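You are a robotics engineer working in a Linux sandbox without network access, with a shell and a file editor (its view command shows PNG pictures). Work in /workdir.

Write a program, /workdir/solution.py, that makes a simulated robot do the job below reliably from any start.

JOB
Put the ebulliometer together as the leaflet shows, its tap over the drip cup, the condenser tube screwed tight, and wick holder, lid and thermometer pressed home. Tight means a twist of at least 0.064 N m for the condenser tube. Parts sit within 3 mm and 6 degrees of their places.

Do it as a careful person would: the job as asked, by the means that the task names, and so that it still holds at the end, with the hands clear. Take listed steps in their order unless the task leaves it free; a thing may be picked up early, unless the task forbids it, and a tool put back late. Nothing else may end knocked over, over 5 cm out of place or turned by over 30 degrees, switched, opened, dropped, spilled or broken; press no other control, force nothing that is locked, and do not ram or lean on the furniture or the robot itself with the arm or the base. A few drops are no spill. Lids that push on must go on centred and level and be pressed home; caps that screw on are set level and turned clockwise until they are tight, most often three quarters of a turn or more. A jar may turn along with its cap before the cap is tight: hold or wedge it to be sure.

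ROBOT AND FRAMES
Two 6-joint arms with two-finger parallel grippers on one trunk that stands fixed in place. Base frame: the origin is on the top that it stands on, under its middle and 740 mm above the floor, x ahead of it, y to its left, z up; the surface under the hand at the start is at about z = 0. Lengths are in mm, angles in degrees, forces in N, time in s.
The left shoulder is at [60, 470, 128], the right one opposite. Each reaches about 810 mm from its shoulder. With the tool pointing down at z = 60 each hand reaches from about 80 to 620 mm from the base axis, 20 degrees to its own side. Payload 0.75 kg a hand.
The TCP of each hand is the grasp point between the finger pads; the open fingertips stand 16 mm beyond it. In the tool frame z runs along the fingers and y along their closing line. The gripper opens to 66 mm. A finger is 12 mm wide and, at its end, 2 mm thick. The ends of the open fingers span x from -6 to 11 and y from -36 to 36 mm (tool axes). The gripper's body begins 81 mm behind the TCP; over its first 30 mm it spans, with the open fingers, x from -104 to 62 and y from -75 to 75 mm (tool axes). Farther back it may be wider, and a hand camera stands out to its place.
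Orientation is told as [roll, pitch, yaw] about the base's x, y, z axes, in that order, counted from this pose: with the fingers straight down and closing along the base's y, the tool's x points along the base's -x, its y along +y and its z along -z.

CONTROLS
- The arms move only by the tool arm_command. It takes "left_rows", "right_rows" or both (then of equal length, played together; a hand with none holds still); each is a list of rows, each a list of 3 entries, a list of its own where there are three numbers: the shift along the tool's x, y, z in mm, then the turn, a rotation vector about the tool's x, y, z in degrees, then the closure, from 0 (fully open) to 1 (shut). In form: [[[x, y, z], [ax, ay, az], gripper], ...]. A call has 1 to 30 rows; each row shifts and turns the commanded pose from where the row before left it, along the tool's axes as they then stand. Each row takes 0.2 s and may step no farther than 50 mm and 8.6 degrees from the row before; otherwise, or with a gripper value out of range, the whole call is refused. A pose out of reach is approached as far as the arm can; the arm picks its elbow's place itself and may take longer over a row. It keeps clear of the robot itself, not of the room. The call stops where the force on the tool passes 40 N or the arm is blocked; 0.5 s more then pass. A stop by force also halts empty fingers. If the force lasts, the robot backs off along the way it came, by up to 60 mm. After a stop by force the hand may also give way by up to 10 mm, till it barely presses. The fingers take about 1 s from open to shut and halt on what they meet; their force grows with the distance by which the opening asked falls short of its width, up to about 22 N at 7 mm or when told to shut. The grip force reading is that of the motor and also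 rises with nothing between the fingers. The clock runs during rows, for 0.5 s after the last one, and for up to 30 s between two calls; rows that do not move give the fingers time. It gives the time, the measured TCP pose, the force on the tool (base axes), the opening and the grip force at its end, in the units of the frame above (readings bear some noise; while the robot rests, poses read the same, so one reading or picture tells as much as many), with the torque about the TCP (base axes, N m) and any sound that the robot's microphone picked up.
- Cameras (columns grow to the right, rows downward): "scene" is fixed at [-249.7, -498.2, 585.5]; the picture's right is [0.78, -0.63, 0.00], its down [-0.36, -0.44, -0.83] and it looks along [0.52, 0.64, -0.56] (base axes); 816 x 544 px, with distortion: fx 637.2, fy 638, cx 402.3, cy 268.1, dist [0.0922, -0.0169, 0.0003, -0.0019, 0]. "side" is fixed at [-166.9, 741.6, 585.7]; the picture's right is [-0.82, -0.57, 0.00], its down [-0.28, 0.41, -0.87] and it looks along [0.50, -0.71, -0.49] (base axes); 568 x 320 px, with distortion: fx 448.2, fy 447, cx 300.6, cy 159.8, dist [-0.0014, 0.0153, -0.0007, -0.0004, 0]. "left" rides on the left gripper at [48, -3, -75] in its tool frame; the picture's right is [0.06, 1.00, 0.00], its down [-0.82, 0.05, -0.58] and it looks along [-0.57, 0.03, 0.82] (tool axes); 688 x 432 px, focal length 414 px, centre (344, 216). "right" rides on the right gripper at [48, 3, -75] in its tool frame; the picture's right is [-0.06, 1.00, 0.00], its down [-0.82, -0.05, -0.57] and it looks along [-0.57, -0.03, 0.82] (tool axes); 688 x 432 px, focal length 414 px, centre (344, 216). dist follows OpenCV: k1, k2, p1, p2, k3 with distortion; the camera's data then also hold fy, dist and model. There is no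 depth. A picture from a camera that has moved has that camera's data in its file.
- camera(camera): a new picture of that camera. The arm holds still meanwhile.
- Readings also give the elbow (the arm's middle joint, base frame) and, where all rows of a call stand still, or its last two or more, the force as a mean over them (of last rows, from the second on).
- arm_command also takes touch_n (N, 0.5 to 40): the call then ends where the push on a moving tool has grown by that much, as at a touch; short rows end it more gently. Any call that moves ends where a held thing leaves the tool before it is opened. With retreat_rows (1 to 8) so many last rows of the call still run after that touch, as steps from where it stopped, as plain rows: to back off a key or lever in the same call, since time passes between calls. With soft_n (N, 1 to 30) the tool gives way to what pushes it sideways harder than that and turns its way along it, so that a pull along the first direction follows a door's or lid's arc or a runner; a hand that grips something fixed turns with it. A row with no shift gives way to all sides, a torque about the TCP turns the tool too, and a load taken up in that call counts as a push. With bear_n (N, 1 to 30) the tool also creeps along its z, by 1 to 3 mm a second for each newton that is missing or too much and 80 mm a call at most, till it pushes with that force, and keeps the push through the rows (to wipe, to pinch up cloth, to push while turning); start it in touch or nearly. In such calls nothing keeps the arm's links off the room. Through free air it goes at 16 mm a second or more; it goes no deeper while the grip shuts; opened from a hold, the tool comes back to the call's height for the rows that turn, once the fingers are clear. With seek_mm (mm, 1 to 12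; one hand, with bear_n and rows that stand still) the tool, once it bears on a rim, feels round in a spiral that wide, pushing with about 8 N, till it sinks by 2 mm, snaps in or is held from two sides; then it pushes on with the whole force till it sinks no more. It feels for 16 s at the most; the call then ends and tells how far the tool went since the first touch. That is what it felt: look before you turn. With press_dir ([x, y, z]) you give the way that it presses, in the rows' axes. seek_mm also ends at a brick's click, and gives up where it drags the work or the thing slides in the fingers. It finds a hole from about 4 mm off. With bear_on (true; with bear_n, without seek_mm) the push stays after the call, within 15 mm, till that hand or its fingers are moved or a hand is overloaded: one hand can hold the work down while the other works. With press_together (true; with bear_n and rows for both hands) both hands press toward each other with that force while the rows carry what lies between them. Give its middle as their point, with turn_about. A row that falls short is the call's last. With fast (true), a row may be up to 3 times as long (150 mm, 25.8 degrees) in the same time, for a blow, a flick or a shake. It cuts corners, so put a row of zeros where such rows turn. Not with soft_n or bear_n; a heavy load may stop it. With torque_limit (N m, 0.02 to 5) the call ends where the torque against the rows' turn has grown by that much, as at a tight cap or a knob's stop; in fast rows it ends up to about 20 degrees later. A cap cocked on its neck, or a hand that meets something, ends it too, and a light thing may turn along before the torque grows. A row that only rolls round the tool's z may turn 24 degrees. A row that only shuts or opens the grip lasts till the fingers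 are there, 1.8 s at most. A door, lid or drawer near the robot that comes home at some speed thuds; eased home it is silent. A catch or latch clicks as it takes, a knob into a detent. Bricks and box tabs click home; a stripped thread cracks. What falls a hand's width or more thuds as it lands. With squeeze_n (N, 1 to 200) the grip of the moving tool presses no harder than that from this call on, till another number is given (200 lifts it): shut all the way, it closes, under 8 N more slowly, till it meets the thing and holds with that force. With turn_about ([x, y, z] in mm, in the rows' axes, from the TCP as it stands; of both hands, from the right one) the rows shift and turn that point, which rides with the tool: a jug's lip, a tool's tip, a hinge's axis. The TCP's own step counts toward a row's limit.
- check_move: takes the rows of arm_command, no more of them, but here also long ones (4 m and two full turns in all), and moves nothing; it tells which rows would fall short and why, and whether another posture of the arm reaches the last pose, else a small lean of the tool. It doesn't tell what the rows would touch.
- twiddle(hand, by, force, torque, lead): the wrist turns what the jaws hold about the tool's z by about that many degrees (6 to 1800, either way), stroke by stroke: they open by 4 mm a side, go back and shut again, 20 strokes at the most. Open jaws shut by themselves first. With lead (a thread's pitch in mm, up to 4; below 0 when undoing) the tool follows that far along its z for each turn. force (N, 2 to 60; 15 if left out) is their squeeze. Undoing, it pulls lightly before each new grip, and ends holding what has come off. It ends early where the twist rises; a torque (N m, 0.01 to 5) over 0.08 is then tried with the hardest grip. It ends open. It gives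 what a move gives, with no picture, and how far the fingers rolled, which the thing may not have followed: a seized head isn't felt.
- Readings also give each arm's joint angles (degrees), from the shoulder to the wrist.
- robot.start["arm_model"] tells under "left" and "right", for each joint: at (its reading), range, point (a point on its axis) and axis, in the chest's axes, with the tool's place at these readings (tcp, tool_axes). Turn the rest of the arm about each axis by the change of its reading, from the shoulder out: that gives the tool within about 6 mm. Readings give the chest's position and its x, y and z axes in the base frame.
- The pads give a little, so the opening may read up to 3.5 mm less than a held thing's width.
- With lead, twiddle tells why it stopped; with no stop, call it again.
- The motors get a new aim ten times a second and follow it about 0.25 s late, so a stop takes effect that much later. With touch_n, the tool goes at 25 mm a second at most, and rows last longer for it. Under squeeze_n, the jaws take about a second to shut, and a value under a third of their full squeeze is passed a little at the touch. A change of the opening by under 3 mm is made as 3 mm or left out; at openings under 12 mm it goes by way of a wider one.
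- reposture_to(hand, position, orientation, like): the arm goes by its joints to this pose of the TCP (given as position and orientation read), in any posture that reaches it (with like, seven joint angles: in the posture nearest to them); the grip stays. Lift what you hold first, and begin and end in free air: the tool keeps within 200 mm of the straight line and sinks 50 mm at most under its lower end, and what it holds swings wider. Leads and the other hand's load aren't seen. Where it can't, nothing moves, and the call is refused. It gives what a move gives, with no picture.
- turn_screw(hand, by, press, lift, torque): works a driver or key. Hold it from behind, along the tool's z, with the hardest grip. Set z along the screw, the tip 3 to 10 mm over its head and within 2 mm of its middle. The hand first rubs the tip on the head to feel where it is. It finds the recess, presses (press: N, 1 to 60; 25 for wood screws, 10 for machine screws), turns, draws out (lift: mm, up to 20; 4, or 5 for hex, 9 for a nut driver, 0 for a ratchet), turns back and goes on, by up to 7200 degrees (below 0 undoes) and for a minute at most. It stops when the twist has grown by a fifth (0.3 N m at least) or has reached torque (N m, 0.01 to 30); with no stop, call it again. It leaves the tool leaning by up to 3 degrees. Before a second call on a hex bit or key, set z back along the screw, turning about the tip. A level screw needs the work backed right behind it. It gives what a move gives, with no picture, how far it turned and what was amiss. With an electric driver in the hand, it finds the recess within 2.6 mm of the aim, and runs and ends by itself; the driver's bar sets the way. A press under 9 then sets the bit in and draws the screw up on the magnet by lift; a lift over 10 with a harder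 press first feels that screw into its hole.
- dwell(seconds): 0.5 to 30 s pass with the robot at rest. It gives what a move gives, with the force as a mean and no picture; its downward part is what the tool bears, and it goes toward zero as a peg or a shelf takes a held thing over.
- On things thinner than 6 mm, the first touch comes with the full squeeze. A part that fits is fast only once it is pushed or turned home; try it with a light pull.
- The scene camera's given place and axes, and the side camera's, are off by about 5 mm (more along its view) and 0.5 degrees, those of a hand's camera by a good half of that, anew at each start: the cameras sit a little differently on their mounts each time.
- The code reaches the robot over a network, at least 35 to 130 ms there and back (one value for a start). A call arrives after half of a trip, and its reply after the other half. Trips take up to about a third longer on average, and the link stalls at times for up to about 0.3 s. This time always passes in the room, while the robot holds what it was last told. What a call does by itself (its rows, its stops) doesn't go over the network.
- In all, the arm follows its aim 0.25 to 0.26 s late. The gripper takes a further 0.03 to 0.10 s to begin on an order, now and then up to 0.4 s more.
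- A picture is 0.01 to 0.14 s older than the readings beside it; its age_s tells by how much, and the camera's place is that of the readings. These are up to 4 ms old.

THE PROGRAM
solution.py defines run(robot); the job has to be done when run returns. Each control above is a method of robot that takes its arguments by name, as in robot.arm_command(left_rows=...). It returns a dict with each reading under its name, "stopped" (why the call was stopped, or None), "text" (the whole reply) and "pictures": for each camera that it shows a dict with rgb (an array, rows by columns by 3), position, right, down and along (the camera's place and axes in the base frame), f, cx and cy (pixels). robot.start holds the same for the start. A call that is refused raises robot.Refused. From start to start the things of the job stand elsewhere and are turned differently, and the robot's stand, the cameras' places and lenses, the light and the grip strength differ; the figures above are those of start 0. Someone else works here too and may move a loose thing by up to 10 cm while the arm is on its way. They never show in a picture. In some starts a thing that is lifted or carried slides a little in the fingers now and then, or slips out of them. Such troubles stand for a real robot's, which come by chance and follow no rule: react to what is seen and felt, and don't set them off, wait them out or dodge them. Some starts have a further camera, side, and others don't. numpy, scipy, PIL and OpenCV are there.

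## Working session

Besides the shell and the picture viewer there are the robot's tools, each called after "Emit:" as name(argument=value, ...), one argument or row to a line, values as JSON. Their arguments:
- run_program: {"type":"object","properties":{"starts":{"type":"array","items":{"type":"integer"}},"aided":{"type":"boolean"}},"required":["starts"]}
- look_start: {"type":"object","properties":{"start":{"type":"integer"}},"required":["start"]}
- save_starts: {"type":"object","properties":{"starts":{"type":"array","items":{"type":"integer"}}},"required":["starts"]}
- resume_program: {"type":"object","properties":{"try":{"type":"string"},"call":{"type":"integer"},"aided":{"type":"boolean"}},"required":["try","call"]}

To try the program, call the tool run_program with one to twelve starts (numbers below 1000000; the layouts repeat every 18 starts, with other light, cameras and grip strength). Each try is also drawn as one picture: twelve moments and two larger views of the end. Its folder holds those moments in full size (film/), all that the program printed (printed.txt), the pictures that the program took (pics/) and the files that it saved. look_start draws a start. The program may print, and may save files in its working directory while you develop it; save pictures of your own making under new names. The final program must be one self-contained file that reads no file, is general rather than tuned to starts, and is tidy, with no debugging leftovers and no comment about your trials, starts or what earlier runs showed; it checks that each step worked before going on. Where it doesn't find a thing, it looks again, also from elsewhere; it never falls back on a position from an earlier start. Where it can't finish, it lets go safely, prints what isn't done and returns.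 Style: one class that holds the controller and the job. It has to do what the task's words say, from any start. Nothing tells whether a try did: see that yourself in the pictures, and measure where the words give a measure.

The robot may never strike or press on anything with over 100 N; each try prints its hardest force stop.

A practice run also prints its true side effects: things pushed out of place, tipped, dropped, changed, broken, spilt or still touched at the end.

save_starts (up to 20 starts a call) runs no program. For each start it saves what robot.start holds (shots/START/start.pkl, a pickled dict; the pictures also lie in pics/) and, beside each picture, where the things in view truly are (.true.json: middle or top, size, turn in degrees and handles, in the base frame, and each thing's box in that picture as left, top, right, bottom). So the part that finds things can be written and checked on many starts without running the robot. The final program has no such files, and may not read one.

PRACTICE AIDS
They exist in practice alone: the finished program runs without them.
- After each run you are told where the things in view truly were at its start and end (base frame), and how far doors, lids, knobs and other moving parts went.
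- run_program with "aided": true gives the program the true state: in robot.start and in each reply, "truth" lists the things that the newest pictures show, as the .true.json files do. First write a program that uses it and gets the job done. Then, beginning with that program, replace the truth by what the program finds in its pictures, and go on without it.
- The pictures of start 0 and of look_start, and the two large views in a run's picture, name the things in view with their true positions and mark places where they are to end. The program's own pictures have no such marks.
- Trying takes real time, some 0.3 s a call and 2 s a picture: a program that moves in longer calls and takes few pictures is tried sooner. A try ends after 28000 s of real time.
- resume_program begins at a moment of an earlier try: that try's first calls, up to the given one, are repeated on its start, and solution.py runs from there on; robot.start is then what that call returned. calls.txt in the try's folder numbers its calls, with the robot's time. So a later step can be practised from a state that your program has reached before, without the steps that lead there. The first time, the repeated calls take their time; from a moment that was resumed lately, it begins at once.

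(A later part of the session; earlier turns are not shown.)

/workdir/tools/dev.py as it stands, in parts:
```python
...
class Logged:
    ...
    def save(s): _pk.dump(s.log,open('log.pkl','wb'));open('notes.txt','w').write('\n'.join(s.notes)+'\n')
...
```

View /workdir/runs/034_start213/film.png

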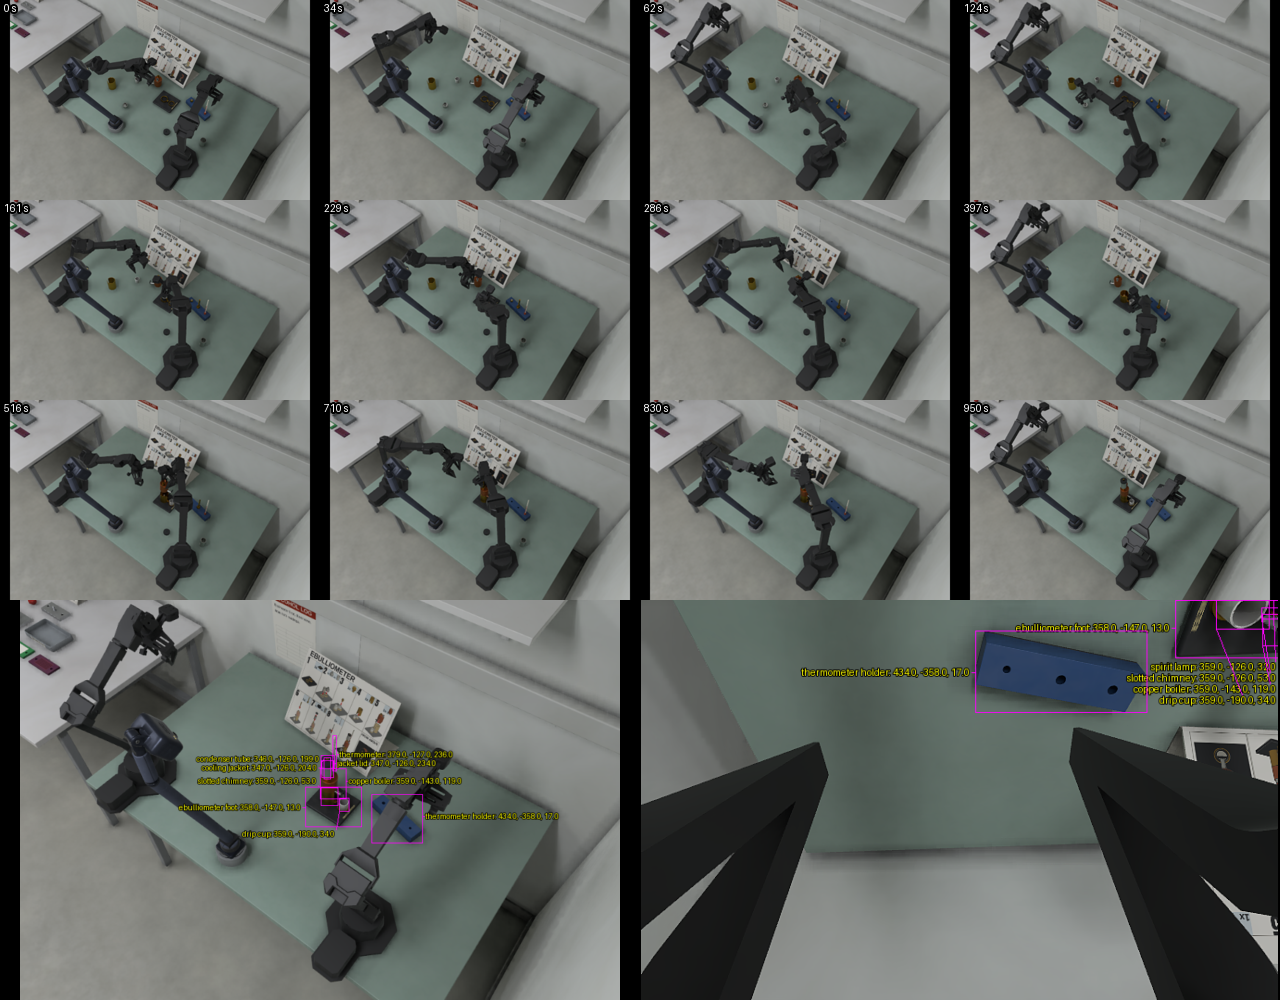

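```bash
cd /workdir && ls runs/034_start213/pics/*.png | sed 's/.*\///;s/.png//' | tr '\n' ' '; echo; grep -v -E "^[0-9]+ [0-9.]+ s (arm_command|camera)$" runs/034_start213/calls.txt | head; grep -n "^STEPS" -A16 solution.py
python3 - <<'E'
import numpy as np
# foot (x,y,yaw), then lamp, chimney, cup, wick, tube, jacket, lid, thermometer xy, chimney yaw, boiler yaw
R={212:((267,-84,-179),[(268,-104),(267,-103),(266,-43),(268,-104),(280,-101),(280,-100),(280,-100),(247,-102),(267,-84)],-179,-178),
213:((358,-147,0),[(359,-126),(359,-126),(359,-190),(359,-126),(346,-126),(347,-126),(347,-126),(379,-127),(359,-143)],0,0),
214:((246,17,140),[(233,1),(232,2),(272,48),(233,1),(243,-6),(243,-6),(243,-6),(219,14),(245,15)],138,139),
215:((345,58,-179),[(346,38),(346,38),(344,99),(346,38),(358,40),(358,39),(358,39),(326,38),(344,56)],-178,-178),
216:((296,75,-175),[(297,56),(297,55),(292,117),(297,56),(310,57),(311,56),(311,56),(279,54),(296,73)],-178,-175),
217:((266,-19,-29),[(277,-1),(275,-2),(245,-55),(277,-1),(263,3),(262,3),(262,3),(290,-12),(266,-18)],-32,-27)}
print('lamp chimney cup wick tube jacket lid thermo boiler | dyaw chimney boiler')
for k,(f,P,a,b) in R.items():
    t=np.radians(f[2]);M=np.array([[np.cos(t),np.sin(t)],[-np.sin(t),np.cos(t)]])
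    print(k,[tuple(np.round(M@(np.array(p)-f[:2]),1).tolist()) for p in P],a-f[2],b-f[2])
E
```

```text
000_left 000_right 000_scene 000_side 006_left 009_left 011_left 014_left 016_left 019_left 021_left 024_left 026_left 029_left 032_left 035_left 039_right 041_right 043_right 046_right 048_right 051_right 053_right 056_right 058_right 061_right 064_right 067_right 070_right 076_right 085_right 087_left 089_left 093_left 095_left 097_left 101_left 113_left 119_left 124_left 130_right 138_right 146_right 148_left 150_left 152_left 155_left 157_left 160_left 171_left 177_left 179_left 183_left 187_right 193_right 198_right 201_left 203_left 205_left 207_left 209_left 211_left 222_left 233_left 239_left 245_left 251_left 254_right 256_right 259_right 275_right 281_right 284_right 291_right 296_right 309_left 311_left 315_left 319_right 321_right 325_right 330_right 341_right 344_left 346_left 349_left 359_left 365_left 370_left 376_right 381_right 389_right 391_left 393_left 397_left 399_left 401_left 405_left 415_left 421_left 424_left 427_right 433_right 436_left 439_left 446_left 454_left 459_left 476_left 478_left 480_left 484_left 486_left 490_right 497_right 505_right 507_left 509_left 511_left 515_left 517_left 519_left 537_left 544_left 547_left 549_left 553_right 558_right 565_right 567_left 569_left 573_left 575_left 577_left 579_left 590_left 598_left 602_right 607_right 614_right 616_left 618_left 622_left 624_left 626_left 635_left 644_left 650_left 653_left 656_left 658_left 
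324:STEPS = {
325-    "lamp": step("foot", (0, 0, 14.7), 11.4, (0, 0, 40), 24.5, 18.6),
326-    "cup": step("foot", (*SMALL_RING, 14.7), 8.3, (0, 0, 45), 18, 32, squeeze=12),
327-    "wick": step("lamp", (0, 0, 23), 11.1, (0, 0, 40), 12.5, 18.3, press=24, rest=6.5),
328-    "chimney": step("foot", (0, 0, 15), 11.4, (0, 0, 85), 48, 57.3),
329-    "boiler": step("chimney", (0, 0, 57.1), 17, (0, 0, 50), 46, 58.4),
330-    "tube": step("boiler", (*BRASS_PORT, 74.6), 12.6, (0, 0, 40), 65, 9.6, rest=7.1),
331-    "jacket": step("tube", (0, 0, 26.3), 76.1, (0, 0, 108), 36, 35.8),
332-    "lid": step("jacket", (0, 0, 54.3), 14, (0, 0, 58), 2.5, 43, press=16, rest=5),
333-    "thermometer": step("boiler", (*STEEL_PORT, 74.6), 18.4, (30, 0, 35), 112, 7, press=12, rest=9),
334-}
335-
336-
337-def resting(name, tilt, roll=0):
338-    """The pose of a part that rests on the table, tilted and rolled by so many degrees."""
339-    frame = spin(1, radians(tilt)) @ spin(2, radians(roll))
340-    return shift(z=-placed(frame, SHAPES[name].samples[:, :3])[:, 2].min()) @ frame
lamp chimney cup wick tube jacket lid thermo boiler | dyaw chimney boiler
212 [(-0.7, 20.0), (0.3, 19.0), (0.3, -41.0), (-0.7, 20.0), (-12.7, 17.2), (-12.7, 16.2), (-12.7, 16.2), (20.3, 17.6), (0.0, 0.0)] 0 1
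213 [(1.0, 21.0), (1.0, 21.0), (1.0, -43.0), (1.0, 21.0), (-12.0, 21.0), (-11.0, 21.0), (-11.0, 21.0), (21.0, 20.0), (1.0, 4.0)] 0 0
214 [(-0.3, 20.6), (1.1, 20.5), (0.0, -40.5), (-0.3, 20.6), (-12.5, 19.5), (-12.5, 19.5), (-12.5, 19.5), (18.8, 19.7), (-0.5, 2.2)] -2 -1
215 [(-0.7, 20.0), (-0.7, 20.0), (0.3, -41.0), (-0.7, 20.0), (-12.7, 18.2), (-12.7, 19.2), (-12.7, 19.2), (19.3, 19.7), (1.0, 2.0)] 1 1
216 [(0.7, 19.0), (0.7, 20.0), (0.3, -42.2), (0.7, 19.0), (-12.4, 19.2), (-13.3, 20.2), (-13.3, 20.2), (18.8, 19.4), (0.2, 2.0)] -3 0
217 [(0.9, 21.1), (-0.4, 19.2), (-0.9, -41.7), (0.9, 21.1), (-13.3, 17.8), (-14.2, 17.3), (-14.2, 17.3), (17.6, 17.8), (-0.5, 0.9)] -3 2
```

```bash
cd /workdir && python3 - <<'E'
from PIL import Image, ImageDraw
names=['284_right','291_right','296_right','309_left','311_left','315_left','319_right','321_right','325_right','330_right','341_right','344_left']
W,H=400,251
im=Image.new('RGB',(4*W,3*H))
for i,n in enumerate(names):
    p=Image.open(f'runs/034_start213/pics/{n}.png').convert('RGB').resize((W,H))
    ImageDraw.Draw(p).text((4,4),n,fill=(255,255,0))
    im.paste(p,((i%4)*W,(i//4)*H))
im.save('view/c9_213.png')
E
```

```text
(no output)
```

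View /workdir/view/c9_213.png

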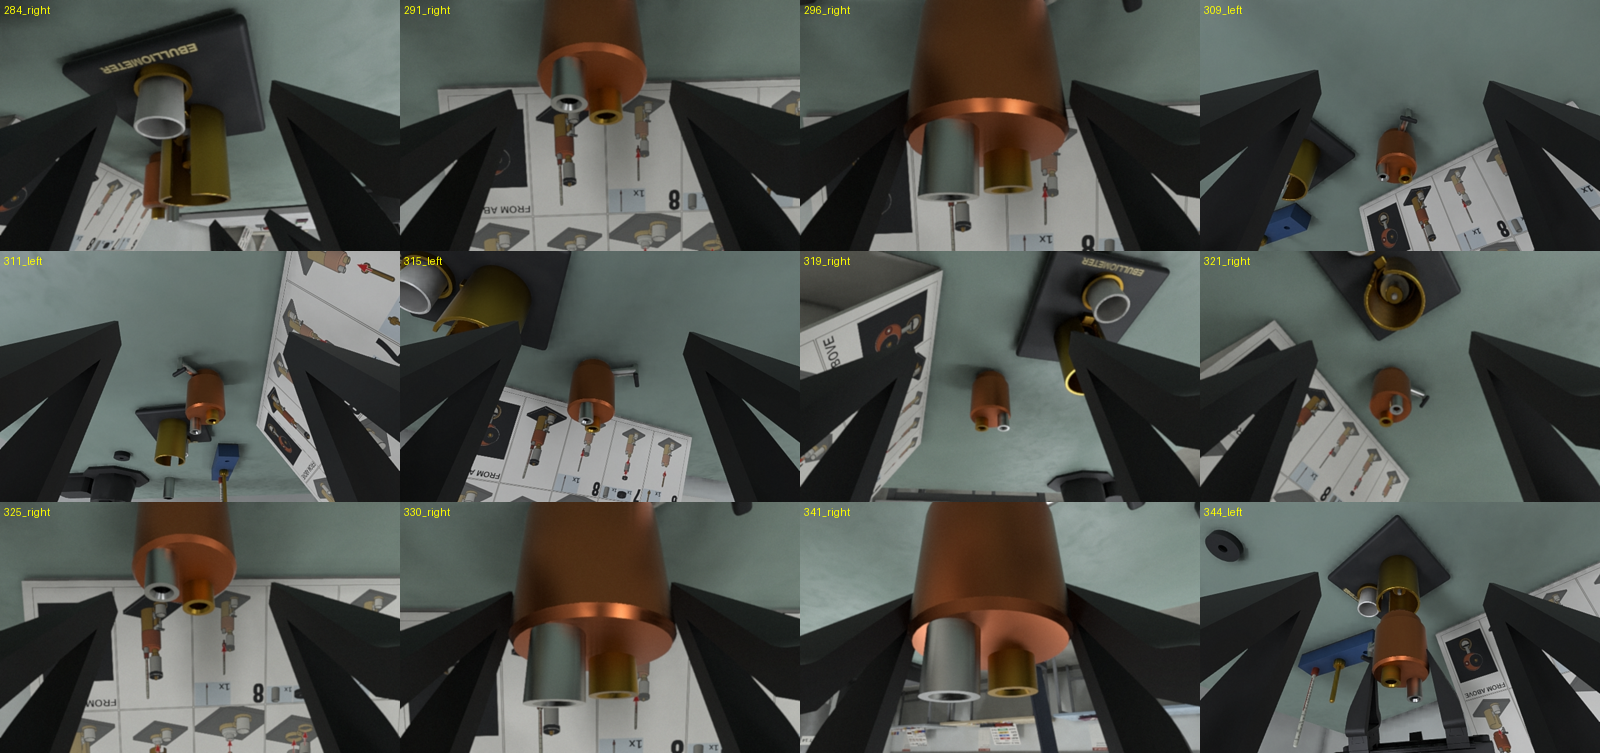

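```bash
cd /workdir && grep -n "BRASS_PORT\b.*=\|STEEL_PORT\b.*=\|SMALL_RING\b.*=" solution.py | head; sed -n 225,323p solution.py; ls runs/034_start212 runs/034_start212/film; ls notes* *.md 2>/dev/null; ls tools exp
```

```text
256:SMALL_RING, BRASS_PORT, STEEL_PORT = (0, -62), (-13, 0), (19, 0)
326:    "cup": step("foot", (*SMALL_RING, 14.7), 8.3, (0, 0, 45), 18, 32, squeeze=12),
330:    "tube": step("boiler", (*BRASS_PORT, 74.6), 12.6, (0, 0, 40), 65, 9.6, rest=7.1),
333:    "thermometer": step("boiler", (*STEEL_PORT, 74.6), 18.4, (30, 0, 35), 112, 7, press=12, rest=9),
def pipe(outer, bottom, top, inner=-1.0, at=(0, 0), gap=0.0):
    """An upright solid of revolution; gap is the half angle of a slot that faces -y."""
    return (*at, inner, outer, bottom, top, gap)


def block(low, high, *cuts):
    """A box as planes (normal, offset), less what further planes cut off."""
    return np.vstack([np.c_[np.eye(3), high], -np.c_[np.eye(3), low], *cuts])


def shape(edges, pipes=(), blocks=(), round_=True):
    samples = np.vstack(edges)
    ends = [samples[:, :3]] + [[(x, y, z0), (x, y, z1)] for x, y, _, _, z0, z1, _ in pipes]
    points = np.vstack(ends)
    centre = (points.min(0) + points.max(0)) / 2
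    balls = [(x, y, z, 1.1 * outer) for x, y, _, outer, bottom, top, _ in pipes
             for z in np.linspace(bottom, top, 2 * int((top - bottom) / max(outer, 8)) + 3)[1::2]]
    balls += [(*(planes[:3, 3] - planes[3:6, 3]) / 2, norm(planes[:3, 3] + planes[3:6, 3]) / 2) for planes in blocks]
    return SimpleNamespace(samples=samples, pipes=pipes, blocks=blocks, balls=np.array(balls), round=round_,
                           centre=centre, radius=norm(points - centre, axis=1).max() + 5, height=points[:, 2].max())


def finger_shape(gap):
    edges = [((8.15, 0, 15.8), (-1.6, 0, 15.8)), ((-1.6, 0, 15.8), (-22.7, 5.8, -42)),
             ((8.15, 1.9, 15.8), (14.6, 15.8, -16))]
    return shape([line(*((np.array(edge) + [0, gap / 2, 0]) * [1, side, 1]), step=2)
                  for edge in edges for side in (1, -1)])


# The origin of a part is the bottom of its axis; slot, tap and the foot's small ring lie toward -y.
SLOT = radians(17.7)
SMALL_RING, BRASS_PORT, STEEL_PORT = (0, -62), (-13, 0), (19, 0)
SHAPES = {
    "foot": shape(
        [outline(rectangle(58.7, -88.7, 48.7, 9), 6.3), ring(23.55, 26.3), ring(20.5, 23.7), ring(24.75, 15),
         ring(20.6, 23, SMALL_RING), ring(16.3, 20.8, SMALL_RING), ring(20.35, 14.9, SMALL_RING),
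         outline(rectangle(6, -33.8, -24.8, 25.6), step=4)],
        [pipe(24.6, 14, 21, 20.8), pipe(23.5, 21, 23.4, 20.8), pipe(23.5, 23.4, 26, 22.1),
         pipe(20.2, 14, 20.2, 17, SMALL_RING), pipe(20.6, 20.2, 23, 19.3, SMALL_RING)],
        [block((-63, -93, 0), (63, 53, 13)), block((-6, -33.8, 13), (6, -24.8, 25.6))], False),
    "rack": shape(
        [outline(rectangle(95, -25, 25, 34)), outline(rectangle(95.3, -25.3, 25.3, 4.5))]
        + [line((x, y, 4), (x, y, 34)) for x in (-95, 95) for y in (-25, 25)],
        blocks=[block((-95, -25, 0), (95, 25, 34))], round_=False),
    "leaflet": shape(
        [outline([(-210, -95.5, 0), (210, -95.5, 0), (210, 57.5, 263), (-210, 57.5, 263)], step=12)],
        blocks=[block((-210, -95, 0), (210, 96, 265), (0, -0.866, 0.5, 82))], round_=False),
    "lamp": shape(
        [ring(19, 17.1), ring(16, 21.9), ring(9.45, 21.8), ring(9.55, 33.8), ring(6.55, 33.9), ring(5.4, 31.9),
         ring(18.95, 1), wall(18.95, 2, 17), wall(9.35, 22, 34)],
        [pipe(17.7, 0, 1), pipe(18.7, 1, 17), pipe(16, 17, 21.7), pipe(9.3, 21.7, 32, 5.6), pipe(9.3, 32, 33.8, 6.5)]),
    "cup": shape(
        [ring(16.5, 38), ring(14.4, 38), ring(14.65, 0.1), wall(14.7, 0, 38, flare=1.8)],
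        [pipe(14.6, 0, 10), pipe(15.3, 10, 24), pipe(16.2, 24, 38, 14.4)]),
    "wick": shape(
        [ring(9.4, 20.4), ring(8.5, 22), ring(9.3, 11), ring(2.05, 29), ring(3, 22), ring(4.9, 1.9), ring(3.8, 0.4),
         wall(9.25, 11.4, 20), wall(3, 22, 28), wall(4.9, 2, 11)],
        [pipe(3.8, 0.4, 1.9), pipe(4.9, 1.9, 11), pipe(9.3, 11, 20.4), pipe(8.5, 20.4, 22), pipe(3, 22, 27.9)]),
    "chimney": shape(
        [ring(radius, z, gap=SLOT) for radius in (28.7, 26) for z in (0, 74.5)] + [wall(28.7, 0, 74.5)]
        + [line(foot, foot + 74.5 * Z) for radius in (28.7, 26) for side in (1, -1)
           for foot in [radius * np.array([side * np.sin(SLOT), -np.cos(SLOT), 0])]],
        [pipe(28.55, 0, 74.5, 26, gap=SLOT)], round_=False),
    "boiler": shape(
        [ring(29.4, 69.7), ring(27.45, 72.8), ring(29.4, 17.6), ring(21.7, -0.3),
         wall(29.3, 18, 69.3), wall(24.8, 5, 15),
         ring(9.5, 86.7, BRASS_PORT), ring(6.6, 86.9, BRASS_PORT), ring(9.4, 72.7, BRASS_PORT),
         ring(8.25, 92.7, STEEL_PORT), ring(5.6, 92.9, STEEL_PORT), ring(8.05, 72.7, STEEL_PORT),
         wall(9.35, 73, 87, BRASS_PORT), wall(8.05, 73, 93, STEEL_PORT),
         rod((0, -30, 11.1), (0, -54, 11.1), 4.85), rod((-10, -58.2, 28), (10, -58.2, 28), 2.5)],
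        [pipe(21, 0, 4), pipe(25, 4, 17), pipe(29.1, 17, 69.5), pipe(27.5, 69.5, 72.7),
         pipe(9.35, 72.7, 86.7, 6.6, BRASS_PORT), pipe(8.05, 72.7, 92.7, 5.6, STEEL_PORT)],
        [block((-3, -62, 8), (3, -25, 14)), block((-12, -60, 26), (12, -56.5, 30))], False),
    "tube": shape(
        [ring(11, 26.5), ring(11.35, 12.8), ring(5, 102.3), ring(3.4, 104.5), ring(5, 26.6), ring(4.9, 2.5),
         ring(3.6, 0.7), wall(12.1, 14, 25), wall(4.9, 27, 102), wall(4.9, 3, 12)],
        [pipe(3.6, 0.7, 2.5), pipe(4.9, 2.5, 12.8), pipe(11.3, 12.8, 25.5), pipe(11, 25.5, 26.5),
         pipe(4.9, 26.5, 102.3)]),
    "jacket": shape(
        [ring(18, 62.2), ring(14.7, 62.2), ring(17.95, 0), ring(6.5, 0), wall(17.85, 0, 62)],
        [pipe(17.85, 0, 3, 5.5), pipe(17.85, 3, 62.2, 14.7)]),
    "lid": shape(
        [ring(21.5, 12.9), ring(5.65, 13), ring(21.3, 0), ring(18.4, 0), wall(21.4, 0, 12.9)],
        [pipe(21.3, 0, 8, 18.4), pipe(21.3, 8, 12.9, 5.7)]),
    "thermometer": shape(
        [ring(7.55, 32.9), ring(6.3, 34.5), ring(7.5, 18.4), ring(3.4, 176.6), ring(2.2, 0.8), wall(7.45, 18.4, 32.9),
         wall(3.7, 35, 176), wall(3.35, 3, 18)],
        [pipe(3.4, 3, 18.4), pipe(7.4, 18.4, 32.9), pipe(3.7, 32.9, 176.6)]),
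}


def step(base, seat, entry, arrival, tips, width, squeeze=200, press=0, rest=2.5):
    """How a part goes on its base. It is brought to the arrival first, its fit begins at the height of
    entry, and it stands by itself below that of rest, all from its seat. The fingertips take it at the
    height of tips, where it has this width. A part that snaps in is pressed with this force at least."""
    return SimpleNamespace(base=base, seat=shift(*seat), entry=entry, arrival=shift(*arrival), tips=tips, width=width,
                           squeeze=squeeze, press=press, rest=rest)


runs/034_start212:
calls.txt
film
film.png
pics
printed.txt
solution.py

runs/034_start212/film:
00_0s.png
01_27s.png
02_66s.png
03_90s.png
04_149s.png
05_211s.png
06_264s.png
07_369s.png
08_458s.png
09_566s.png
10_777s.png
11_836s.png
exp:
anew.py
base.py
base2.py
drop.py
drops.py
e1.py
e2.py
e3.py
e4.py
faults.py
full.py
full2.py
rim.py
slips.py
stale.py

tools:
armfit.py
ba.py
ba2.py
close.py
conf.py
core.py
crop.py
dev.py
devlib.py
dimfit.py
dims.json
drops.py
dropset.py
ed.py
final.py
grab.py
jumps.py
kin.py
layouts.py
leaf.py
low.py
medians.py
mkset.py
moves.py
moves2.py
natdrops.py
notes.py
ov.py
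ovm.py
p127.py
parts.py
plot.py
propped.py
r107.py
r112.py
r112b.py
r112c.py
rect.py
refit.py
sheet.py
sheet2.py
stiff.py
sv.py
t1.py
t10.py
t11.py
t2.py
t3.py
t4.py
t5.py
t5b.py
t6.py
t7.py
t8.py
t9.py
tight.py
trace.py
truth.py
vis.py
whole.py
zoom.py
```

```bash
cd /workdir && sed -n 1476,1820p solution.py
```

```text
        self.glide(self.holder[name], self.tool_for(name, shift(z=25) @ frame))
        self.feed(name, frame, 20 if name in RACKED and is_upright(frame) else 4)
        self.release(name)

    def put_back(self, name):
        """Sets a held part down where it was taken. Where the hand cannot make up for its slide in the
        fingers, it is left to right itself."""
        hand, frame = self.holder[name], self.origin[name]
        self.park(OTHER[hand])
        if self.effort(hand, self.tool_for(name, frame)[None], self.gap(hand), [name])[0] == np.inf:
            frame = frame @ self.grip @ self.poses[name]
            self.lost.add(name)
        self.put_down(name, frame)

    # ------------------------------------------------------------ fitting

    def tool_for(self, name, frame):
        """The tool pose at which a held thing has this pose."""
        return frame @ inv(self.poses[name])

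    def feed(self, name, seat, entry):
        """Lowers a held part along the axis of a seat, in small steps, till it rests on something.
        Above the entry it is steered; below, the fit guides it."""
        hand, up = self.holder[name], seat[:3, 2] if is_upright(seat) else Z

        def rise():
            return up @ (self.where(name) - seat)[:3, 3]

        behind, height = 0.0, rise()
        while height > -6 and behind < 12:
            stride = 3.0 if height > entry - 5 else np.clip(height - 8, 3, 12)
            aim = pose(-stride * up) @ (self.where(name) if height < entry - 4 else pose(height * up) @ seat)
            self.step_to(hand, self.joints_for(hand, self.tool_for(name, aim)), pace=15, rest=0)
            self.check_grip(name)
            sunk = height - rise()
            behind, height = max(behind + stride - sunk, 0), height - sunk
            if behind > 3.2 and sunk < 1 and height < entry + 3:
                self.bear(name, [8])
                sunk = height - rise()
                behind, height = 0.0, height - sunk
                if sunk < 1.5:
                    return

    def tool_slopes(self, hand):
        """How the tool shifts and turns, in the base's axes, with each joint."""
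        tools = link_frames(hand, self.joints(hand) + np.vstack([np.zeros(6), 1e-5 * np.eye(6)]))[2]
        return np.c_[tools[1:, :3, 3] - tools[0, :3, 3], untwist(tools[1:] @ inv(tools[0]))[:, 3:]] / 1e-5

    def bear(self, name, forces):
        """Pushes a held part straight down with each force in turn, by straining the soft joints."""
        hand = self.holder[name]
        start = self.tool(hand)
        for force in forces:
            tool, joints = self.tool(hand), self.joints(hand)
            wanted = force * np.r_[Z, np.cross((self.where(name) - tool)[:3, 3], Z)]
            felt = np.r_[self.reading[hand + "_contact_force"], 1000 * np.array(self.reading[hand + "_ft_torque"])]
            level = self.joints_for(hand, shift(z=tool[2, 3] - start[2, 3]) @ start)
            strain = self.tool_slopes(hand) @ (felt - wanted) / JOINT_STIFFNESS
            self.play(hand, np.linspace(joints, level + strain, 3), rest=1)
            self.lead[hand] = np.zeros(6)

    def press(self, name, hardest):
        """Pushes harder and harder till the part snaps home. Where the hand sinks against a firm push
        without a snap, it is the fingers that slide along the part."""
        height = self.misfit(name)[2]
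        for force in range(12, hardest + 1, 4):
            if self.misfit(name)[2] < -3 or self.snapped and force > STEPS[name].press:
                break
            self.bear(name, [force])
        if not self.snapped:
            firm = self.reading[self.holder[name] + "_contact_force"][2] > 10
            self.bear(name, [6])
            if firm:
                self.poses[name] = self.poses[name] @ shift(z=height - self.misfit(name)[2])
            self.allow_jump(name)

    def keep_in_sight(self, name, enough, least):
        """Goes no further with a held part whose offset from its seat cannot be seen."""
        if not self.inspect(self.watcher, name, enough, least):
            fit = self.look(self.watcher)["foot"]
            if fit and fit.support < GOOD_SUPPORT:
                self.lost.add("foot")
            raise RuntimeError(f"the {name} or its seat does not show")

    def has_sunk(self, name, height):
        """Whether a held part has snapped in, or is seen to be down to this height over its seat."""
        if self.snapped:
            return True
        self.loosen(name, 1)
        self.look(self.watcher)
        sure = self.inspect(self.watcher, name, 2, least=0)
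        return sure and self.misfit(name)[2] < height

    def insert(self, name):
        """Lowers a held part into its seat while the other hand watches; tries anew where it sticks."""
        hand, rule, turn = self.holder[name], STEPS[name], self.turn
        self.carry(name, self.seat(name) @ rule.arrival @ turn)
        self.unsettle(self.built, spread(1.5, 0, 0, 0.7))
        self.keep_in_sight(name, 1.3, least=1)
        for aside in NUDGES:
            self.glide(hand, self.tool_for(name, self.seat(name) @ shift(z=rule.entry + 11) @ turn), pace=10)
            self.loosen(name, 0.4)
            self.look(self.watcher)
            if not self.inspect(self.watcher, name, 0.58):
                self.keep_in_sight(name, 1, least=1)
            self.snapped = False
            self.feed(name, self.seat(name) @ shift(*aside) @ turn, rule.entry)
            self.jostle(0.7)
            sunk = self.has_sunk(name, rule.entry - 2.5 if rule.press else rule.rest)
            if sunk and rule.press:
                self.press(name, 28)
                sunk = self.has_sunk(name, rule.rest)
            if sunk:
                return
            self.bear(name, [0])
            self.glide(hand, shift(z=rule.entry + 11 - self.misfit(name)[2]) @ self.tool(hand), pace=8)
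            self.check_grip(name)
            self.loosen(name, 1.5)
            self.jostle()
        raise RuntimeError(f"the {name} does not go in")

    def is_seated(self, name, home=False):
        """Whether a part stands in its seat. Till it is pressed or screwed home, it may stand high."""
        misfit, rule = self.misfit(name), STEPS[name]
        height, lean = (2, 5) if home else (rule.rest, 15 if rule.press else 5)
        return (norm(misfit[:2]) < 3.2 and -2 < misfit[2] < height
                and norm(misfit[3:5]) < radians(lean) and abs(misfit[5]) < radians(9))

    def check_seat(self, name, home):
        self.look(self.watcher)
        seen = self.snapped or self.inspect(self.watcher, name, 0.8, least=0) and self.is_seated(name, home)
        if not seen:
            self.lost.add(name)
            raise RuntimeError(f"the {name} does not show in its seat")

    def press_anew(self, name):
        """Takes a fresh grip on a part that stands in its seat without having snapped in, and presses harder."""
        self.check_seat(name, home=False)
        plan = self.plan_hold(name, all_grips(name), open_gap(name))
        self.watcher = OTHER[plan.hand]
        self.reach(name, plan)
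        self.look_at(self.watcher, name, [])
        self.clasp(name, plan)
        upright = self.seat(name) @ twist(-self.misfit(name) * [1, 1, 0, 1, 1, 0]) @ inv(self.seat(name))
        self.glide(plan.hand, upright @ self.tool(plan.hand))
        self.press(name, 36)
        self.release(name)

    def pick_up(self, name):
        """Takes a part with a grip that suits its seat too; where there is none, by way of a stopover."""
        plan = self.plan_fitting(name, self.where(name))
        if plan.price > 20:
            price, spot, first = self.plan_stopover(name)
            if price < plan.price:
                self.take(name, first)
                self.put_down(name, spot @ first.turn)
                plan = self.plan_fitting(name, self.where(name))
        if plan.price == np.inf:
            self.lost.add(name)
            raise RuntimeError(f"no hand can take the {name} to its seat")
        self.turn, self.watcher = plan.turn, OTHER[plan.hand]
        self.take(name, plan)

    def fit_part(self, name):
        """Puts a part in its seat, unless an earlier attempt has done so, and makes sure of it."""
        rule, self.subject = STEPS[name], name
        self.prepare()
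        if not self.snapped and (name in self.holder or not self.is_seated(name)):
            if name not in self.holder:
                self.pick_up(name)
            self.insert(name)
            self.release(name)
            self.jostle()
        if rule.press and not self.snapped:
            self.press_anew(name)
        if self.snapped:
            self.assume(name, self.seat(name), spread(0.4, 0.2, 0.5, 0), rule.base)
        self.check_seat(name, home=bool(rule.press))
        self.built.append(name)
        self.snapped = False

    # ------------------------------------------------------------ screwing

    def plan_hold(self, name, holds, gap):
        """The hand that best takes hold of a fitted part, and which of these grips it uses."""
        best = SimpleNamespace(price=np.inf)
        for hand in SIDE:
            prices, ways = self.access(hand, self.where(name) @ holds, gap)
            index = prices.argmin()
            if prices[index] < best.price:
                best = SimpleNamespace(price=prices[index], hand=hand, grip=holds[index], way=ways[index], gap=gap)
        if best.price == np.inf:
            raise RuntimeError(f"no hand reaches the {name}")
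        return best

    def roll(self, hand, angle, rows, sink=0.0, **options):
        """Turns the wrist clockwise by so many degrees. Gives the twist that it then bears."""
        self.send(hand, [[[0, 0, sink / rows], [0, 0, angle / rows], self.closure[hand]]] * rows, **options)
        return -np.dot(self.reading[hand + "_ft_torque"], self.tool(hand)[:3, 2])

    def wrist(self, hand):
        return SIDE[hand] * self.reading[hand + "_joint angles"][-1]

    def wind(self, hand, angle):
        """Turns the open fingers round the collar to this angle of the wrist."""
        self.set_gap(hand, COLLAR_GAP)
        self.roll(hand, angle - self.wrist(hand), int(abs(angle - self.wrist(hand)) / 23) + 1)

    def track_boiler(self, hand):
        """Sees where the turning has taken tube, boiler and chimney."""
        self.unsettle(self.stack("tube"), spread(0.3, 1, 0.7, 0))
        self.unsettle(self.stack("boiler"), spread(0.6, 0.1, 0.2, 4))
        self.unsettle(self.stack("chimney"), spread(0.6, 0.1, 0.2, 2))
        self.look(hand)

    def tighten(self, hand):
        """Turns the collar, stroke by stroke, till it bears the twist. Ends with the collar in the fingers."""
        idle = 0.04
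        for _ in range(8):
            self.wind(hand, -135)
            self.track_boiler(OTHER[hand])
            collar = self.where("tube") @ COLLAR
            self.settle(hand, pose(collar[:3, 3], self.tool(hand)[:3, :3]), 12 * Z, 1.2, 1.5, 3)
            self.set_gap(hand, 0, squeeze_n=200)
            twisting = self.roll(hand, 270, 30, 0.75 * PITCH, torque_limit=0.12)
            if not self.reading["stopped"] and twisting < idle + 0.07:
                idle = (idle + twisting) / 2
                continue
            for _ in range(10):
                if twisting > idle + TIGHT:
                    return True
                twisting = self.roll(hand, 2.5, 1)
        return False

    def boiler_offset(self):
        """How far the boiler stands off the middle of the foot's ring, and its tap off the line to the cup."""
        offset = inv(self.where("foot")) @ self.where("boiler")
        return offset[:2, 3], np.arctan2(offset[1, 0], offset[0, 0])

    def align(self, hand, yaws):
        """With the boiler or its tube in the fingers, turns it to each yaw in turn till it is in line; lets go."""
        self.track_boiler(OTHER[hand])
        for name in self.stack("boiler"):
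            self.hand_over(name, hand)
        for yaw in yaws:
            aside, turn = self.boiler_offset()
            if yaw == 0 and abs(turn) < radians(1.5) and norm(aside) < 1.2:
                break
            centred = pose(-0.7 * self.where("foot")[:3, :2] @ aside) @ self.where("boiler")
            self.glide(hand, self.tool_for("boiler", centred @ spin(2, np.clip(yaw - turn, -0.35, 0.35))))
            self.track_boiler(OTHER[hand])
        for name in self.stack("boiler"):
            self.hand_over(name, None)
        self.set_gap(hand, min(OPEN, self.gap(hand) + 14))
        self.back_off(hand)
        self.track_boiler(OTHER[hand])

    def screw_tube(self):
        """Screws the tube tight, then turns back the boiler and, by way of its tap, the chimney."""
        self.subject = "tube"
        self.prepare()
        plan = self.plan_hold("tube", COLLAR @ pointing(HEADINGS, 0), COLLAR_GAP)
        self.reach("tube", plan)
        self.look_at(OTHER[plan.hand], "tube", [])
        tight = self.tighten(plan.hand)
        self.roll(plan.hand, -3, 1)
        self.align(plan.hand, (SLOT_PLAY, 0, 0, 0))
        self.inspect(OTHER[plan.hand], "tube", 0.8)
        if not tight or not self.is_seated("tube", home=True):
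            raise RuntimeError("the tube is not screwed home")

    def aim_tap(self):
        """Sees whether the tap is still over the cup, and turns the boiler by its body if it is not."""
        self.subject = "boiler"
        self.prepare()
        plan = self.plan_hold("boiler", all_grips("boiler"), OPEN)
        watcher = OTHER[plan.hand]
        self.park(plan.hand)
        self.jostle()
        self.inspect(watcher, "boiler", 0.5, least=2)
        if abs(self.boiler_offset()[1]) > YAW_LIMIT:
            self.reach("boiler", plan)
            self.look_at(watcher, "boiler", [])
            self.set_gap(plan.hand, 0, squeeze_n=200)
            self.align(plan.hand, (0, 0, 0, 0))
        if abs(self.boiler_offset()[1]) > YAW_LIMIT:
            raise RuntimeError("the tap is not over the middle of the cup")

    # ------------------------------------------------------------ the whole job

    def free_hands(self):
        """Opens the hands that hold no loose part, as after a mishap."""
        for name in list(self.holder):
            fitted = self.snapped or name in self.built
            if fitted or not self.holds(name):
                self.hand_over(name, None)
                if not fitted:
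                    self.lost.add(name)
        for hand in SIDE:
            if hand not in self.holder.values() and self.gap(hand) < OPEN - 2:
                self.set_gap(hand, min(OPEN, self.gap(hand) + 15))
                self.back_off(hand)

    def prepare(self):
        """Makes a clean start for a step: sets down what is still held and finds what has gone astray."""
        for name, hand in list(self.holder.items()):
            if name in SLENDER:
                self.park(hand)
            else:
                self.put_back(name)
        for name in SEARCH_ORDER:
            if name in self.lost and name not in self.holder:
                self.relocate(name)

    def attempt(self, action, *arguments):
        for _ in range(5):
            try:
                self.free_hands()
                action(*arguments)
                return True
            except (RuntimeError, ValueError, self.robot.Refused) as trouble:
                print(f"Trying again: {trouble}.")
        return False

    def let_go(self):
        for name in list(self.holder):
            self.put_back(name)

    def assemble(self):
        to_do = [("finding the parts", self.survey)] + [(f"fitting the {name}", self.fit_part, name) for name in STEPS]
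        to_do.insert(list(STEPS).index("jacket") + 1, ("screwing the tube tight", self.screw_tube))
        to_do.append(("setting the tap over the cup", self.aim_tap))
        while to_do and self.attempt(*to_do[0][1:]):
            to_do.pop(0)
        self.attempt(self.let_go)
        for hand in SIDE:
            self.attempt(self.park, hand)
        if to_do:
            print(f"Not done: {', '.join(entry[0] for entry in to_do)}.")
        else:
            print("The ebulliometer is assembled.")


def run(robot):
    Assembler(robot).assemble()
```

```bash
cd /workdir && cat exp/full.py | head -120; cat build.sh; ls shots | head -3; python3 - <<'E'
import glob,json
f=sorted(glob.glob('/workdir/shots/*/pics/*scene*.true.json'))[:1]
print(f)
print(open(f[0]).read()[:900])
E
cat tools/truth.py | head -60
```

```text
def experiment(A,R):
    s=A.survey
    def survey(): s();R.notes.clear();R.notes.append('#0 survey '+' '.join('%s %.0f'%(n[:4],norm((tpose(R.truth[n])-A.poses[n])[:3,3])) for n in A.poses if n in R.truth));A.drawing=2;A.lost and print('lost',A.lost);checkpoint(A,'survey')
    A.survey=survey;A.assemble()
#!/bin/bash
# build.sh [experiment file]
cd /workdir
if [ -n "$1" ]; then cat src/[a-y]_*.py tools/devlib.py tools/dev.py "$1" > solution.py; else
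python3 - <<'PY'
import glob,re
s=''.join(open(f).read() for f in sorted(glob.glob('src/[a-z]_*.py')))
s=s.replace('    def note(self, *words):\n        pass\n','')
s=re.sub(r'\n *self\.note\(.*','',s)
s=re.sub(r'\n{4,}','\n\n\n',s)
open('solution.py','w').write(s.rstrip()+'\n')
PY
fi
python3 -m py_compile solution.py
0
1
10
['/workdir/shots/0/pics/000_scene.true.json']
{"time_s": 0.0, "things": [{"name": "ebulliometer foot", "centre": [296.0, 75.0, 13.0], "size": [130.0, 150.0, 26.0], "yaw": -175.0, "tilt": 0, "foot_top_z": [0.0, 26.0], "box": [379, 247, 507, 327]}, {"name": "spirit lamp", "centre": [57.0, 181.0, 17.0], "size": [38.0, 38.0, 34.0], "yaw": 129.0, "tilt": 0, "foot_top_z": [0.0, 34.0]}, {"name": "slotted chimney", "centre": [184.0, 220.0, 38.0], "size": [58.0, 57.0, 75.0], "yaw": 87.0, "tilt": 0, "foot_top_z": [0.0, 75.0], "box": [305, 223, 346, 284]}, {"name": "copper boiler", "centre": [430.0, 406.0, 47.0], "size": [59.0, 93.0, 93.0], "yaw": 84.0, "tilt": 0, "foot_top_z": [0.0, 93.0], "box": [354, 138, 401, 193]}, {"name": "cooling jacket", "centre": [424.0, -185.0, 31.0], "size": [36.0, 36.0, 62.0], "yaw": 99.0, "tilt": 0, "foot_top_z": [0.0, 62.0], "box": [627, 297, 666, 350]}, {"name": "drip cup", "centre": [170.0, 126.0, 19.0], "size
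import json,glob
NAMES={'ebulliometer foot':'foot','spirit lamp':'lamp','slotted chimney':'chimney','copper boiler':'boiler','cooling jacket':'jacket','drip cup':'cup','wick holder':'wick','condenser tube':'tube','jacket lid':'lid','thermometer':'thermo','thermometer holder':'rack','ebulliometer leaflet':'leaflet'}
def truth(s):
    T={}
    for f in glob.glob(f'/workdir/shots/{s}/pics/*.true.json'):
        for t in json.load(open(f))['things']: T[NAMES.get(t['name'],t['name'])]=t
    return T
if __name__=='__main__':
    for s in range(18):
        T=truth(s);print(s,' '.join('%s(%d,%d%s)'%(n[:4],*t['centre'][:2],',%d'%t['yaw'] if n in('foot','chimney','boiler','rack','leaflet') else '') for n,t in T.items() if n not in('wick','tube','thermo')))
```

```bash
cd /workdir && ls runs | sed 's/_start.*//' | uniq -c | tr '\n' ' '; echo; for d in $(ls -d runs/02[4-9]_* runs/03[01]_* | tail -8); do echo "== $d"; ls $d | tr '\n' ' '; echo; tail -12 $d/printed.txt | cut -c1-230; done
```

```text
      1 002       1 003       2 004       2 005       1 006       1 007       1 008       1 009       1 010       1 011       1 012       1 013       1 014       1 015       4 016      12 017      12 018       8 019      10 020      12 021      12 022      12 023      12 024       4 025       1 026       1 027       1 028       8 029       4 030       6 031       8 032      12 033       6 034 
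== runs/030_start114
calls.txt film film.png log.pkl notes.txt pics printed.txt records.pkl solution.py state_180.pkl state_252.pkl state_52.pkl 
forced: jumps cup boiler thermometer chimney rim wick
Trying again: the left arm was stopped: stopped in row 1 (left hand): the held thing left the tool; the commanded pose is now the measured one.
Trying again: the lamp does not show where it was.
Trying again: the fingers do not hold the lamp.
Trying again: the wick or its seat does not show.
Trying again: the wick or its seat does not show.
Trying again: the wick or its seat does not show.
Trying again: the wick or its seat does not show.
Trying again: the wick or its seat does not show.
Not done: fitting the wick, fitting the chimney, fitting the boiler, fitting the tube, screwing the tube tight, fitting the jacket, fitting the lid, fitting the thermometer, setting the tap over the cup.
== runs/030_start116
calls.txt film film.png log.pkl notes.txt pics printed.txt records.pkl solution.py state_114.pkl state_160.pkl state_52.pkl 
forced: jumps thermometer lamp lid rim wick
Trying again: the wick or its seat does not show.
Trying again: the wick or its seat does not show.
Trying again: the wick or its seat does not show.
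Trying again: the wick or its seat does not show.
Trying again: the wick or its seat does not show.
Not done: fitting the wick, fitting the chimney, fitting the boiler, fitting the tube, screwing the tube tight, fitting the jacket, fitting the lid, fitting the thermometer, setting the tap over the cup.
== runs/031_start113
calls.txt film film.png log.pkl notes.txt pics printed.txt records.pkl solution.py state_104.pkl state_151.pkl state_201.pkl state_243.pkl state_292.pkl state_344.pkl state_406.pkl state_469.pkl state_52.pkl state_546.pkl 
forced: no first press; rim thermometer
Trying again: the thermometer or its seat does not show.
Trying again: the thermometer or its seat does not show.
Trying again: the thermometer or its seat does not show.
Trying again: the thermometer or its seat does not show.
Trying again: the thermometer or its seat does not show.
Not done: fitting the thermometer, setting the tap over the cup.
== runs/031_start114
calls.txt film film.png log.pkl notes.txt pics printed.txt records.pkl solution.py state_143.pkl state_52.pkl state_525.pkl state_568.pkl state_615.pkl state_662.pkl state_724.pkl state_98.pkl 
forced: no first press; rim wick
Trying again: the wick does not show in its seat.
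Trying again: the wick or its seat does not show.
Trying again: the right arm was stopped: stopped in row 15 (right hand): the held thing left the tool; the commanded pose is now the measured one.
Trying again: no hand can take the jacket to its seat.
Trying again: no hand can take the jacket to its seat.
Trying again: no hand can take the jacket to its seat.
Trying again: no hand can take the jacket to its seat.
Not done: fitting the jacket, fitting the lid, fitting the thermometer, setting the tap over the cup.
== runs/031_start116
calls.txt film film.png log.pkl notes.txt pics printed.txt records.pkl solution.py state_152.pkl state_201.pkl state_248.pkl state_290.pkl state_337.pkl state_385.pkl state_440.pkl state_495.pkl state_52.pkl state_571.pkl state_680.pkl state_686.pkl 
forced: no first press; rim thermometer
Trying again: the left arm was stopped: stopped in row 8 (left hand): the held thing left the tool; the commanded pose is now the measured one.
The ebulliometer is assembled.
== runs/031_start118
calls.txt film film.png log.pkl notes.txt pics printed.txt records.pkl solution.py state_160.pkl state_264.pkl state_306.pkl state_354.pkl state_403.pkl state_459.pkl state_515.pkl state_52.pkl state_588.pkl state_658.pkl state_665.pkl state_98.pkl 
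forced: no first press; rim wick
The ebulliometer is assembled.
== runs/031_start119
calls.txt film film.png log.pkl notes.txt pics printed.txt records.pkl solution.py state_158.pkl state_236.pkl state_280.pkl state_326.pkl state_376.pkl state_438.pkl state_514.pkl state_52.pkl state_586.pkl state_734.pkl state_740.pkl state_97.pkl 
forced: no first press; rim none
Trying again: the cup does not show where it was.
Trying again: the thermometer does not show in its seat.
The ebulliometer is assembled.
== runs/031_start120
calls.txt film film.png log.pkl notes.txt pics printed.txt records.pkl solution.py state_120.pkl state_169.pkl state_52.pkl 
forced: no first press; rim wick
Trying again: the lamp does not show where it was.
Trying again: the wick does not show in its seat.
Trying again: the wick does not show in its seat.
Trying again: the wick does not show in its seat.
Trying again: the wick or its seat does not show.
Trying again: the wick does not show where it was.
Not done: fitting the wick, fitting the chimney, fitting the boiler, fitting the tube, screwing the tube tight, fitting the jacket, fitting the lid, fitting the thermometer, setting the tap over the cup.
```

```bash
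cd /workdir && cat tools/dev.py; echo ------; cat tools/devlib.py; echo ------; cat tools/final.py; tail -25 runs/024_start*/notes.txt | tail -40 | cut -c1-200
```

```text
# ======== development harness
import pickle as _pk, time as _time, traceback as _tb, sys as _sys, os as _os
np.set_printoptions(precision=1,suppress=True,linewidth=200)
class Logged:
    def __init__(s,robot): s.r=robot;s.start=robot.start;s.Refused=robot.Refused;s.log=[('start',{},robot.start)];s.truth={};s.note(robot.start);s.base=0;s.notes=[]
    def note(s,r):
        for t in r.get('truth') or []:
            if t['name'] in TN: s.truth[TN[t['name']]]=t
    def __getattr__(s,k):
        def call(**a):
            r=getattr(s.r,k)(**a);s.note(r);c=dict(r)
            if c.get('pictures'): c['pictures']={h:{**p,'rgb':cv2.imencode('.png',p['rgb'])[1]} for h,p in c['pictures'].items()}
            s.log.append((k,a,c))
            if r.get('stopped') or r.get('heard'): s.notes.append('#%d STOP %s HEARD %s'%(s.n(),r.get('stopped'),r.get('heard')))
            return r
        return call
    def n(s): return s.base+len(s.log)-1
    def save(s): _pk.dump(s.log,open('log.pkl','wb'));open('notes.txt','w').write('\n'.join(s.notes)+'\n')
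def state_of(A):
    return _pk.dumps({k:v for k,v in vars(A).items() if k not in('robot','reading') and not callable(v)})
def checkpoint(A,label):
    R=A.robot;open('state_%d.pkl'%R.n(),'wb').write(state_of(A));R.notes.append('#%d CHECKPOINT %s'%(R.n(),label))
def resume(A,path):
    vars(A).update(_pk.load(open('/workdir/runs/'+path,'rb')));A.robot.base=int(path.split('_')[-1][:-4])
def true_misfit(R,n):
    b=STEPS[n].base
    if n not in R.truth or b not in R.truth: return ''
    o=inv(tpose(R.truth[b])@STEPS[n].seat)@tpose(R.truth[n]);d=(tpose(R.truth[n])-tpose(R.truth[b])@STEPS[n].seat)[:3,3]
    return 'T%s tilt %s yaw %.0f'%(d,R.truth[n]['tilt'],np.degrees(np.arctan2(o[1,0],o[0,0])))
def note(A,what,n,x=None):
    if what=='CHECKPOINT': return checkpoint(A,str(A.built))
    R=A.robot;h=A.holder.get(n);s='#%d %.0fs %s %s '%(R.n(),_time.time()-R.t0,what,n)
    if what=='plan': s+='%s lean %.0f price %.1f way %s'%(x.hand,np.degrees(np.arctan2(x.grip[2,0],-x.grip[2,2])),x.price,x.way) if x.price<np.inf else 'NONE'
    elif n in STEPS and n in A.poses and STEPS[n].base in A.poses:
        m=A.misfit(n);s+='w%s a%s sd %.2f '%(A.seat(n)[:3,:3]@m[:3],np.degrees(m[3:]),A.doubt(A.misfit_slopes(n)))
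        if what in('feed','bear'): s+='x %.1f '%x
        else: s+=true_misfit(R,n)+(' '+(x if isinstance(x,str) else str(np.round(x,2).tolist())) if x is not None else '')
        if h: s+=' F%s gap %.1f'%(np.array(A.reading.get(h+'_mean force') or A.reading[h+'_contact_force']),A.gap(h))
    else: s+=str(x)
    R.notes.append(s);open('notes.txt','w').write('\n'.join(R.notes)+'\n')
Assembler.note=note
_obs=Assembler.observe_all
def observe_all(A,v):
    f=_obs(A,v);R=A.robot
    if isinstance(R,Logged):
        R.notes.append('#%d   view %s '%(R.n(),v.hand[0])+' '.join('%s %.2f/%d'%(n[:4],x.support,x.count) for n,x in f.items() if x))
        if getattr(A,'drawing',0):
            R.records.append((len(R.log)-1,v.hand,v.joints,v.gaps,{h:e.copy() for h,e in A.error.items()},dict(A.poses),dict(A.holder),{n:x.support for n,x in f.items() if x}))
    return f
Assembler.observe_all=observe_all
def run(robot):
    R=Logged(robot);A=Assembler(R);R.t0=_time.time();R.records=[]
    try: experiment(A,R)
    except Exception: _tb.print_exc(file=_sys.stdout)
    finally:
        R.save();_pk.dump(R.records,open('records.pkl','wb'))
------
TN={'ebulliometer foot':'foot','spirit lamp':'lamp','slotted chimney':'chimney','copper boiler':'boiler','cooling jacket':'jacket','drip cup':'cup','wick holder':'wick','condenser tube':'tube','jacket lid':'lid','thermometer':'thermometer','thermometer holder':'rack','ebulliometer leaflet':'leaflet'}
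def tpose(t):
    n=TN[t['name']];return pose([*t['centre'][:2],t['foot_top_z'][0]])@spin(2,radians(t['yaw']))@shift(y={'boiler':17,'foot':20}.get(n,0))
def draw(A,v,sc=1.5,flip=True):
    rgb=(v.colour@inv(OPPONENT.T)).clip(0,255);im=(255*(rgb[...,::-1]/255.)**.75).astype(np.uint8)
    im[~v.free,0]=np.maximum(im[~v.free,0],110);im=cv2.resize(im,None,fx=sc,fy=sc,interpolation=cv2.INTER_CUBIC);cam=A.frames(v.hand,v.joints[v.hand])[3]
    for n in A.poses:
        M=inv(cam)@A.where(n,v.joints);P,D=A.visible_edges(v,n,M)
        for q in project(v,placed(M,P)): cv2.circle(im,tuple(np.rint(((q+.5)*sc-.5)*8).astype(int)),7,(255,0,255),-1,cv2.LINE_AA,3)
    return np.ascontiguousarray(im[::-1,::-1]) if flip else im
def sheet(ims,cols=2,out='/workdir/view/a.png'):
    ims=list(ims);ims+=[0*ims[0]]*(-len(ims)%cols);cv2.imwrite(out,np.vstack([np.hstack(ims[i:i+cols]) for i in range(0,len(ims),cols)]))
------
# final.py run... : last true pose of each part against its seat on its base / against the foot
import sys,pickle,glob
exec(open('tools/core.py').read())
for d in sorted(sum((glob.glob('runs/%03d_*'%int(a)) for a in sys.argv[1:]),[]),key=lambda s:(s[:9],int(s.split('start')[1]))):
    L=pickle.load(open(d+'/log.pkl','rb'));T={};T0={}
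    for k,x,r in L:
        for t in r.get('truth') or []:
            if t['name'] in TN: T[TN[t['name']]]=t;T0.setdefault(TN[t['name']],t)
    N={'foot':tpose(T['foot'])};out=[]
    for n,s in STEPS.items():
        N[n]=N[s.base]@s.seat;a=(tpose(T[n])-tpose(T[s.base])@s.seat)[:3,3];b=(tpose(T[n])-N[n])[:3,3]
        out.append('%s %.1f/%.1f'%(n[:2],norm(a),norm(b))+(' t%d'%T[n]['tilt'] if T[n]['tilt']>1 else '')+('' if SHAPES[n].round else ' y%d'%((T[n]['yaw']-T['foot']['yaw']+180)%360-180)))
    print(d[5:].replace('start',''),' '.join(out),'rack %.0f'%norm(np.subtract(T['rack']['centre'],T0['rack']['centre'])))tail: cannot open 'runs/024_start*/notes.txt' for reading: No such file or directory
```

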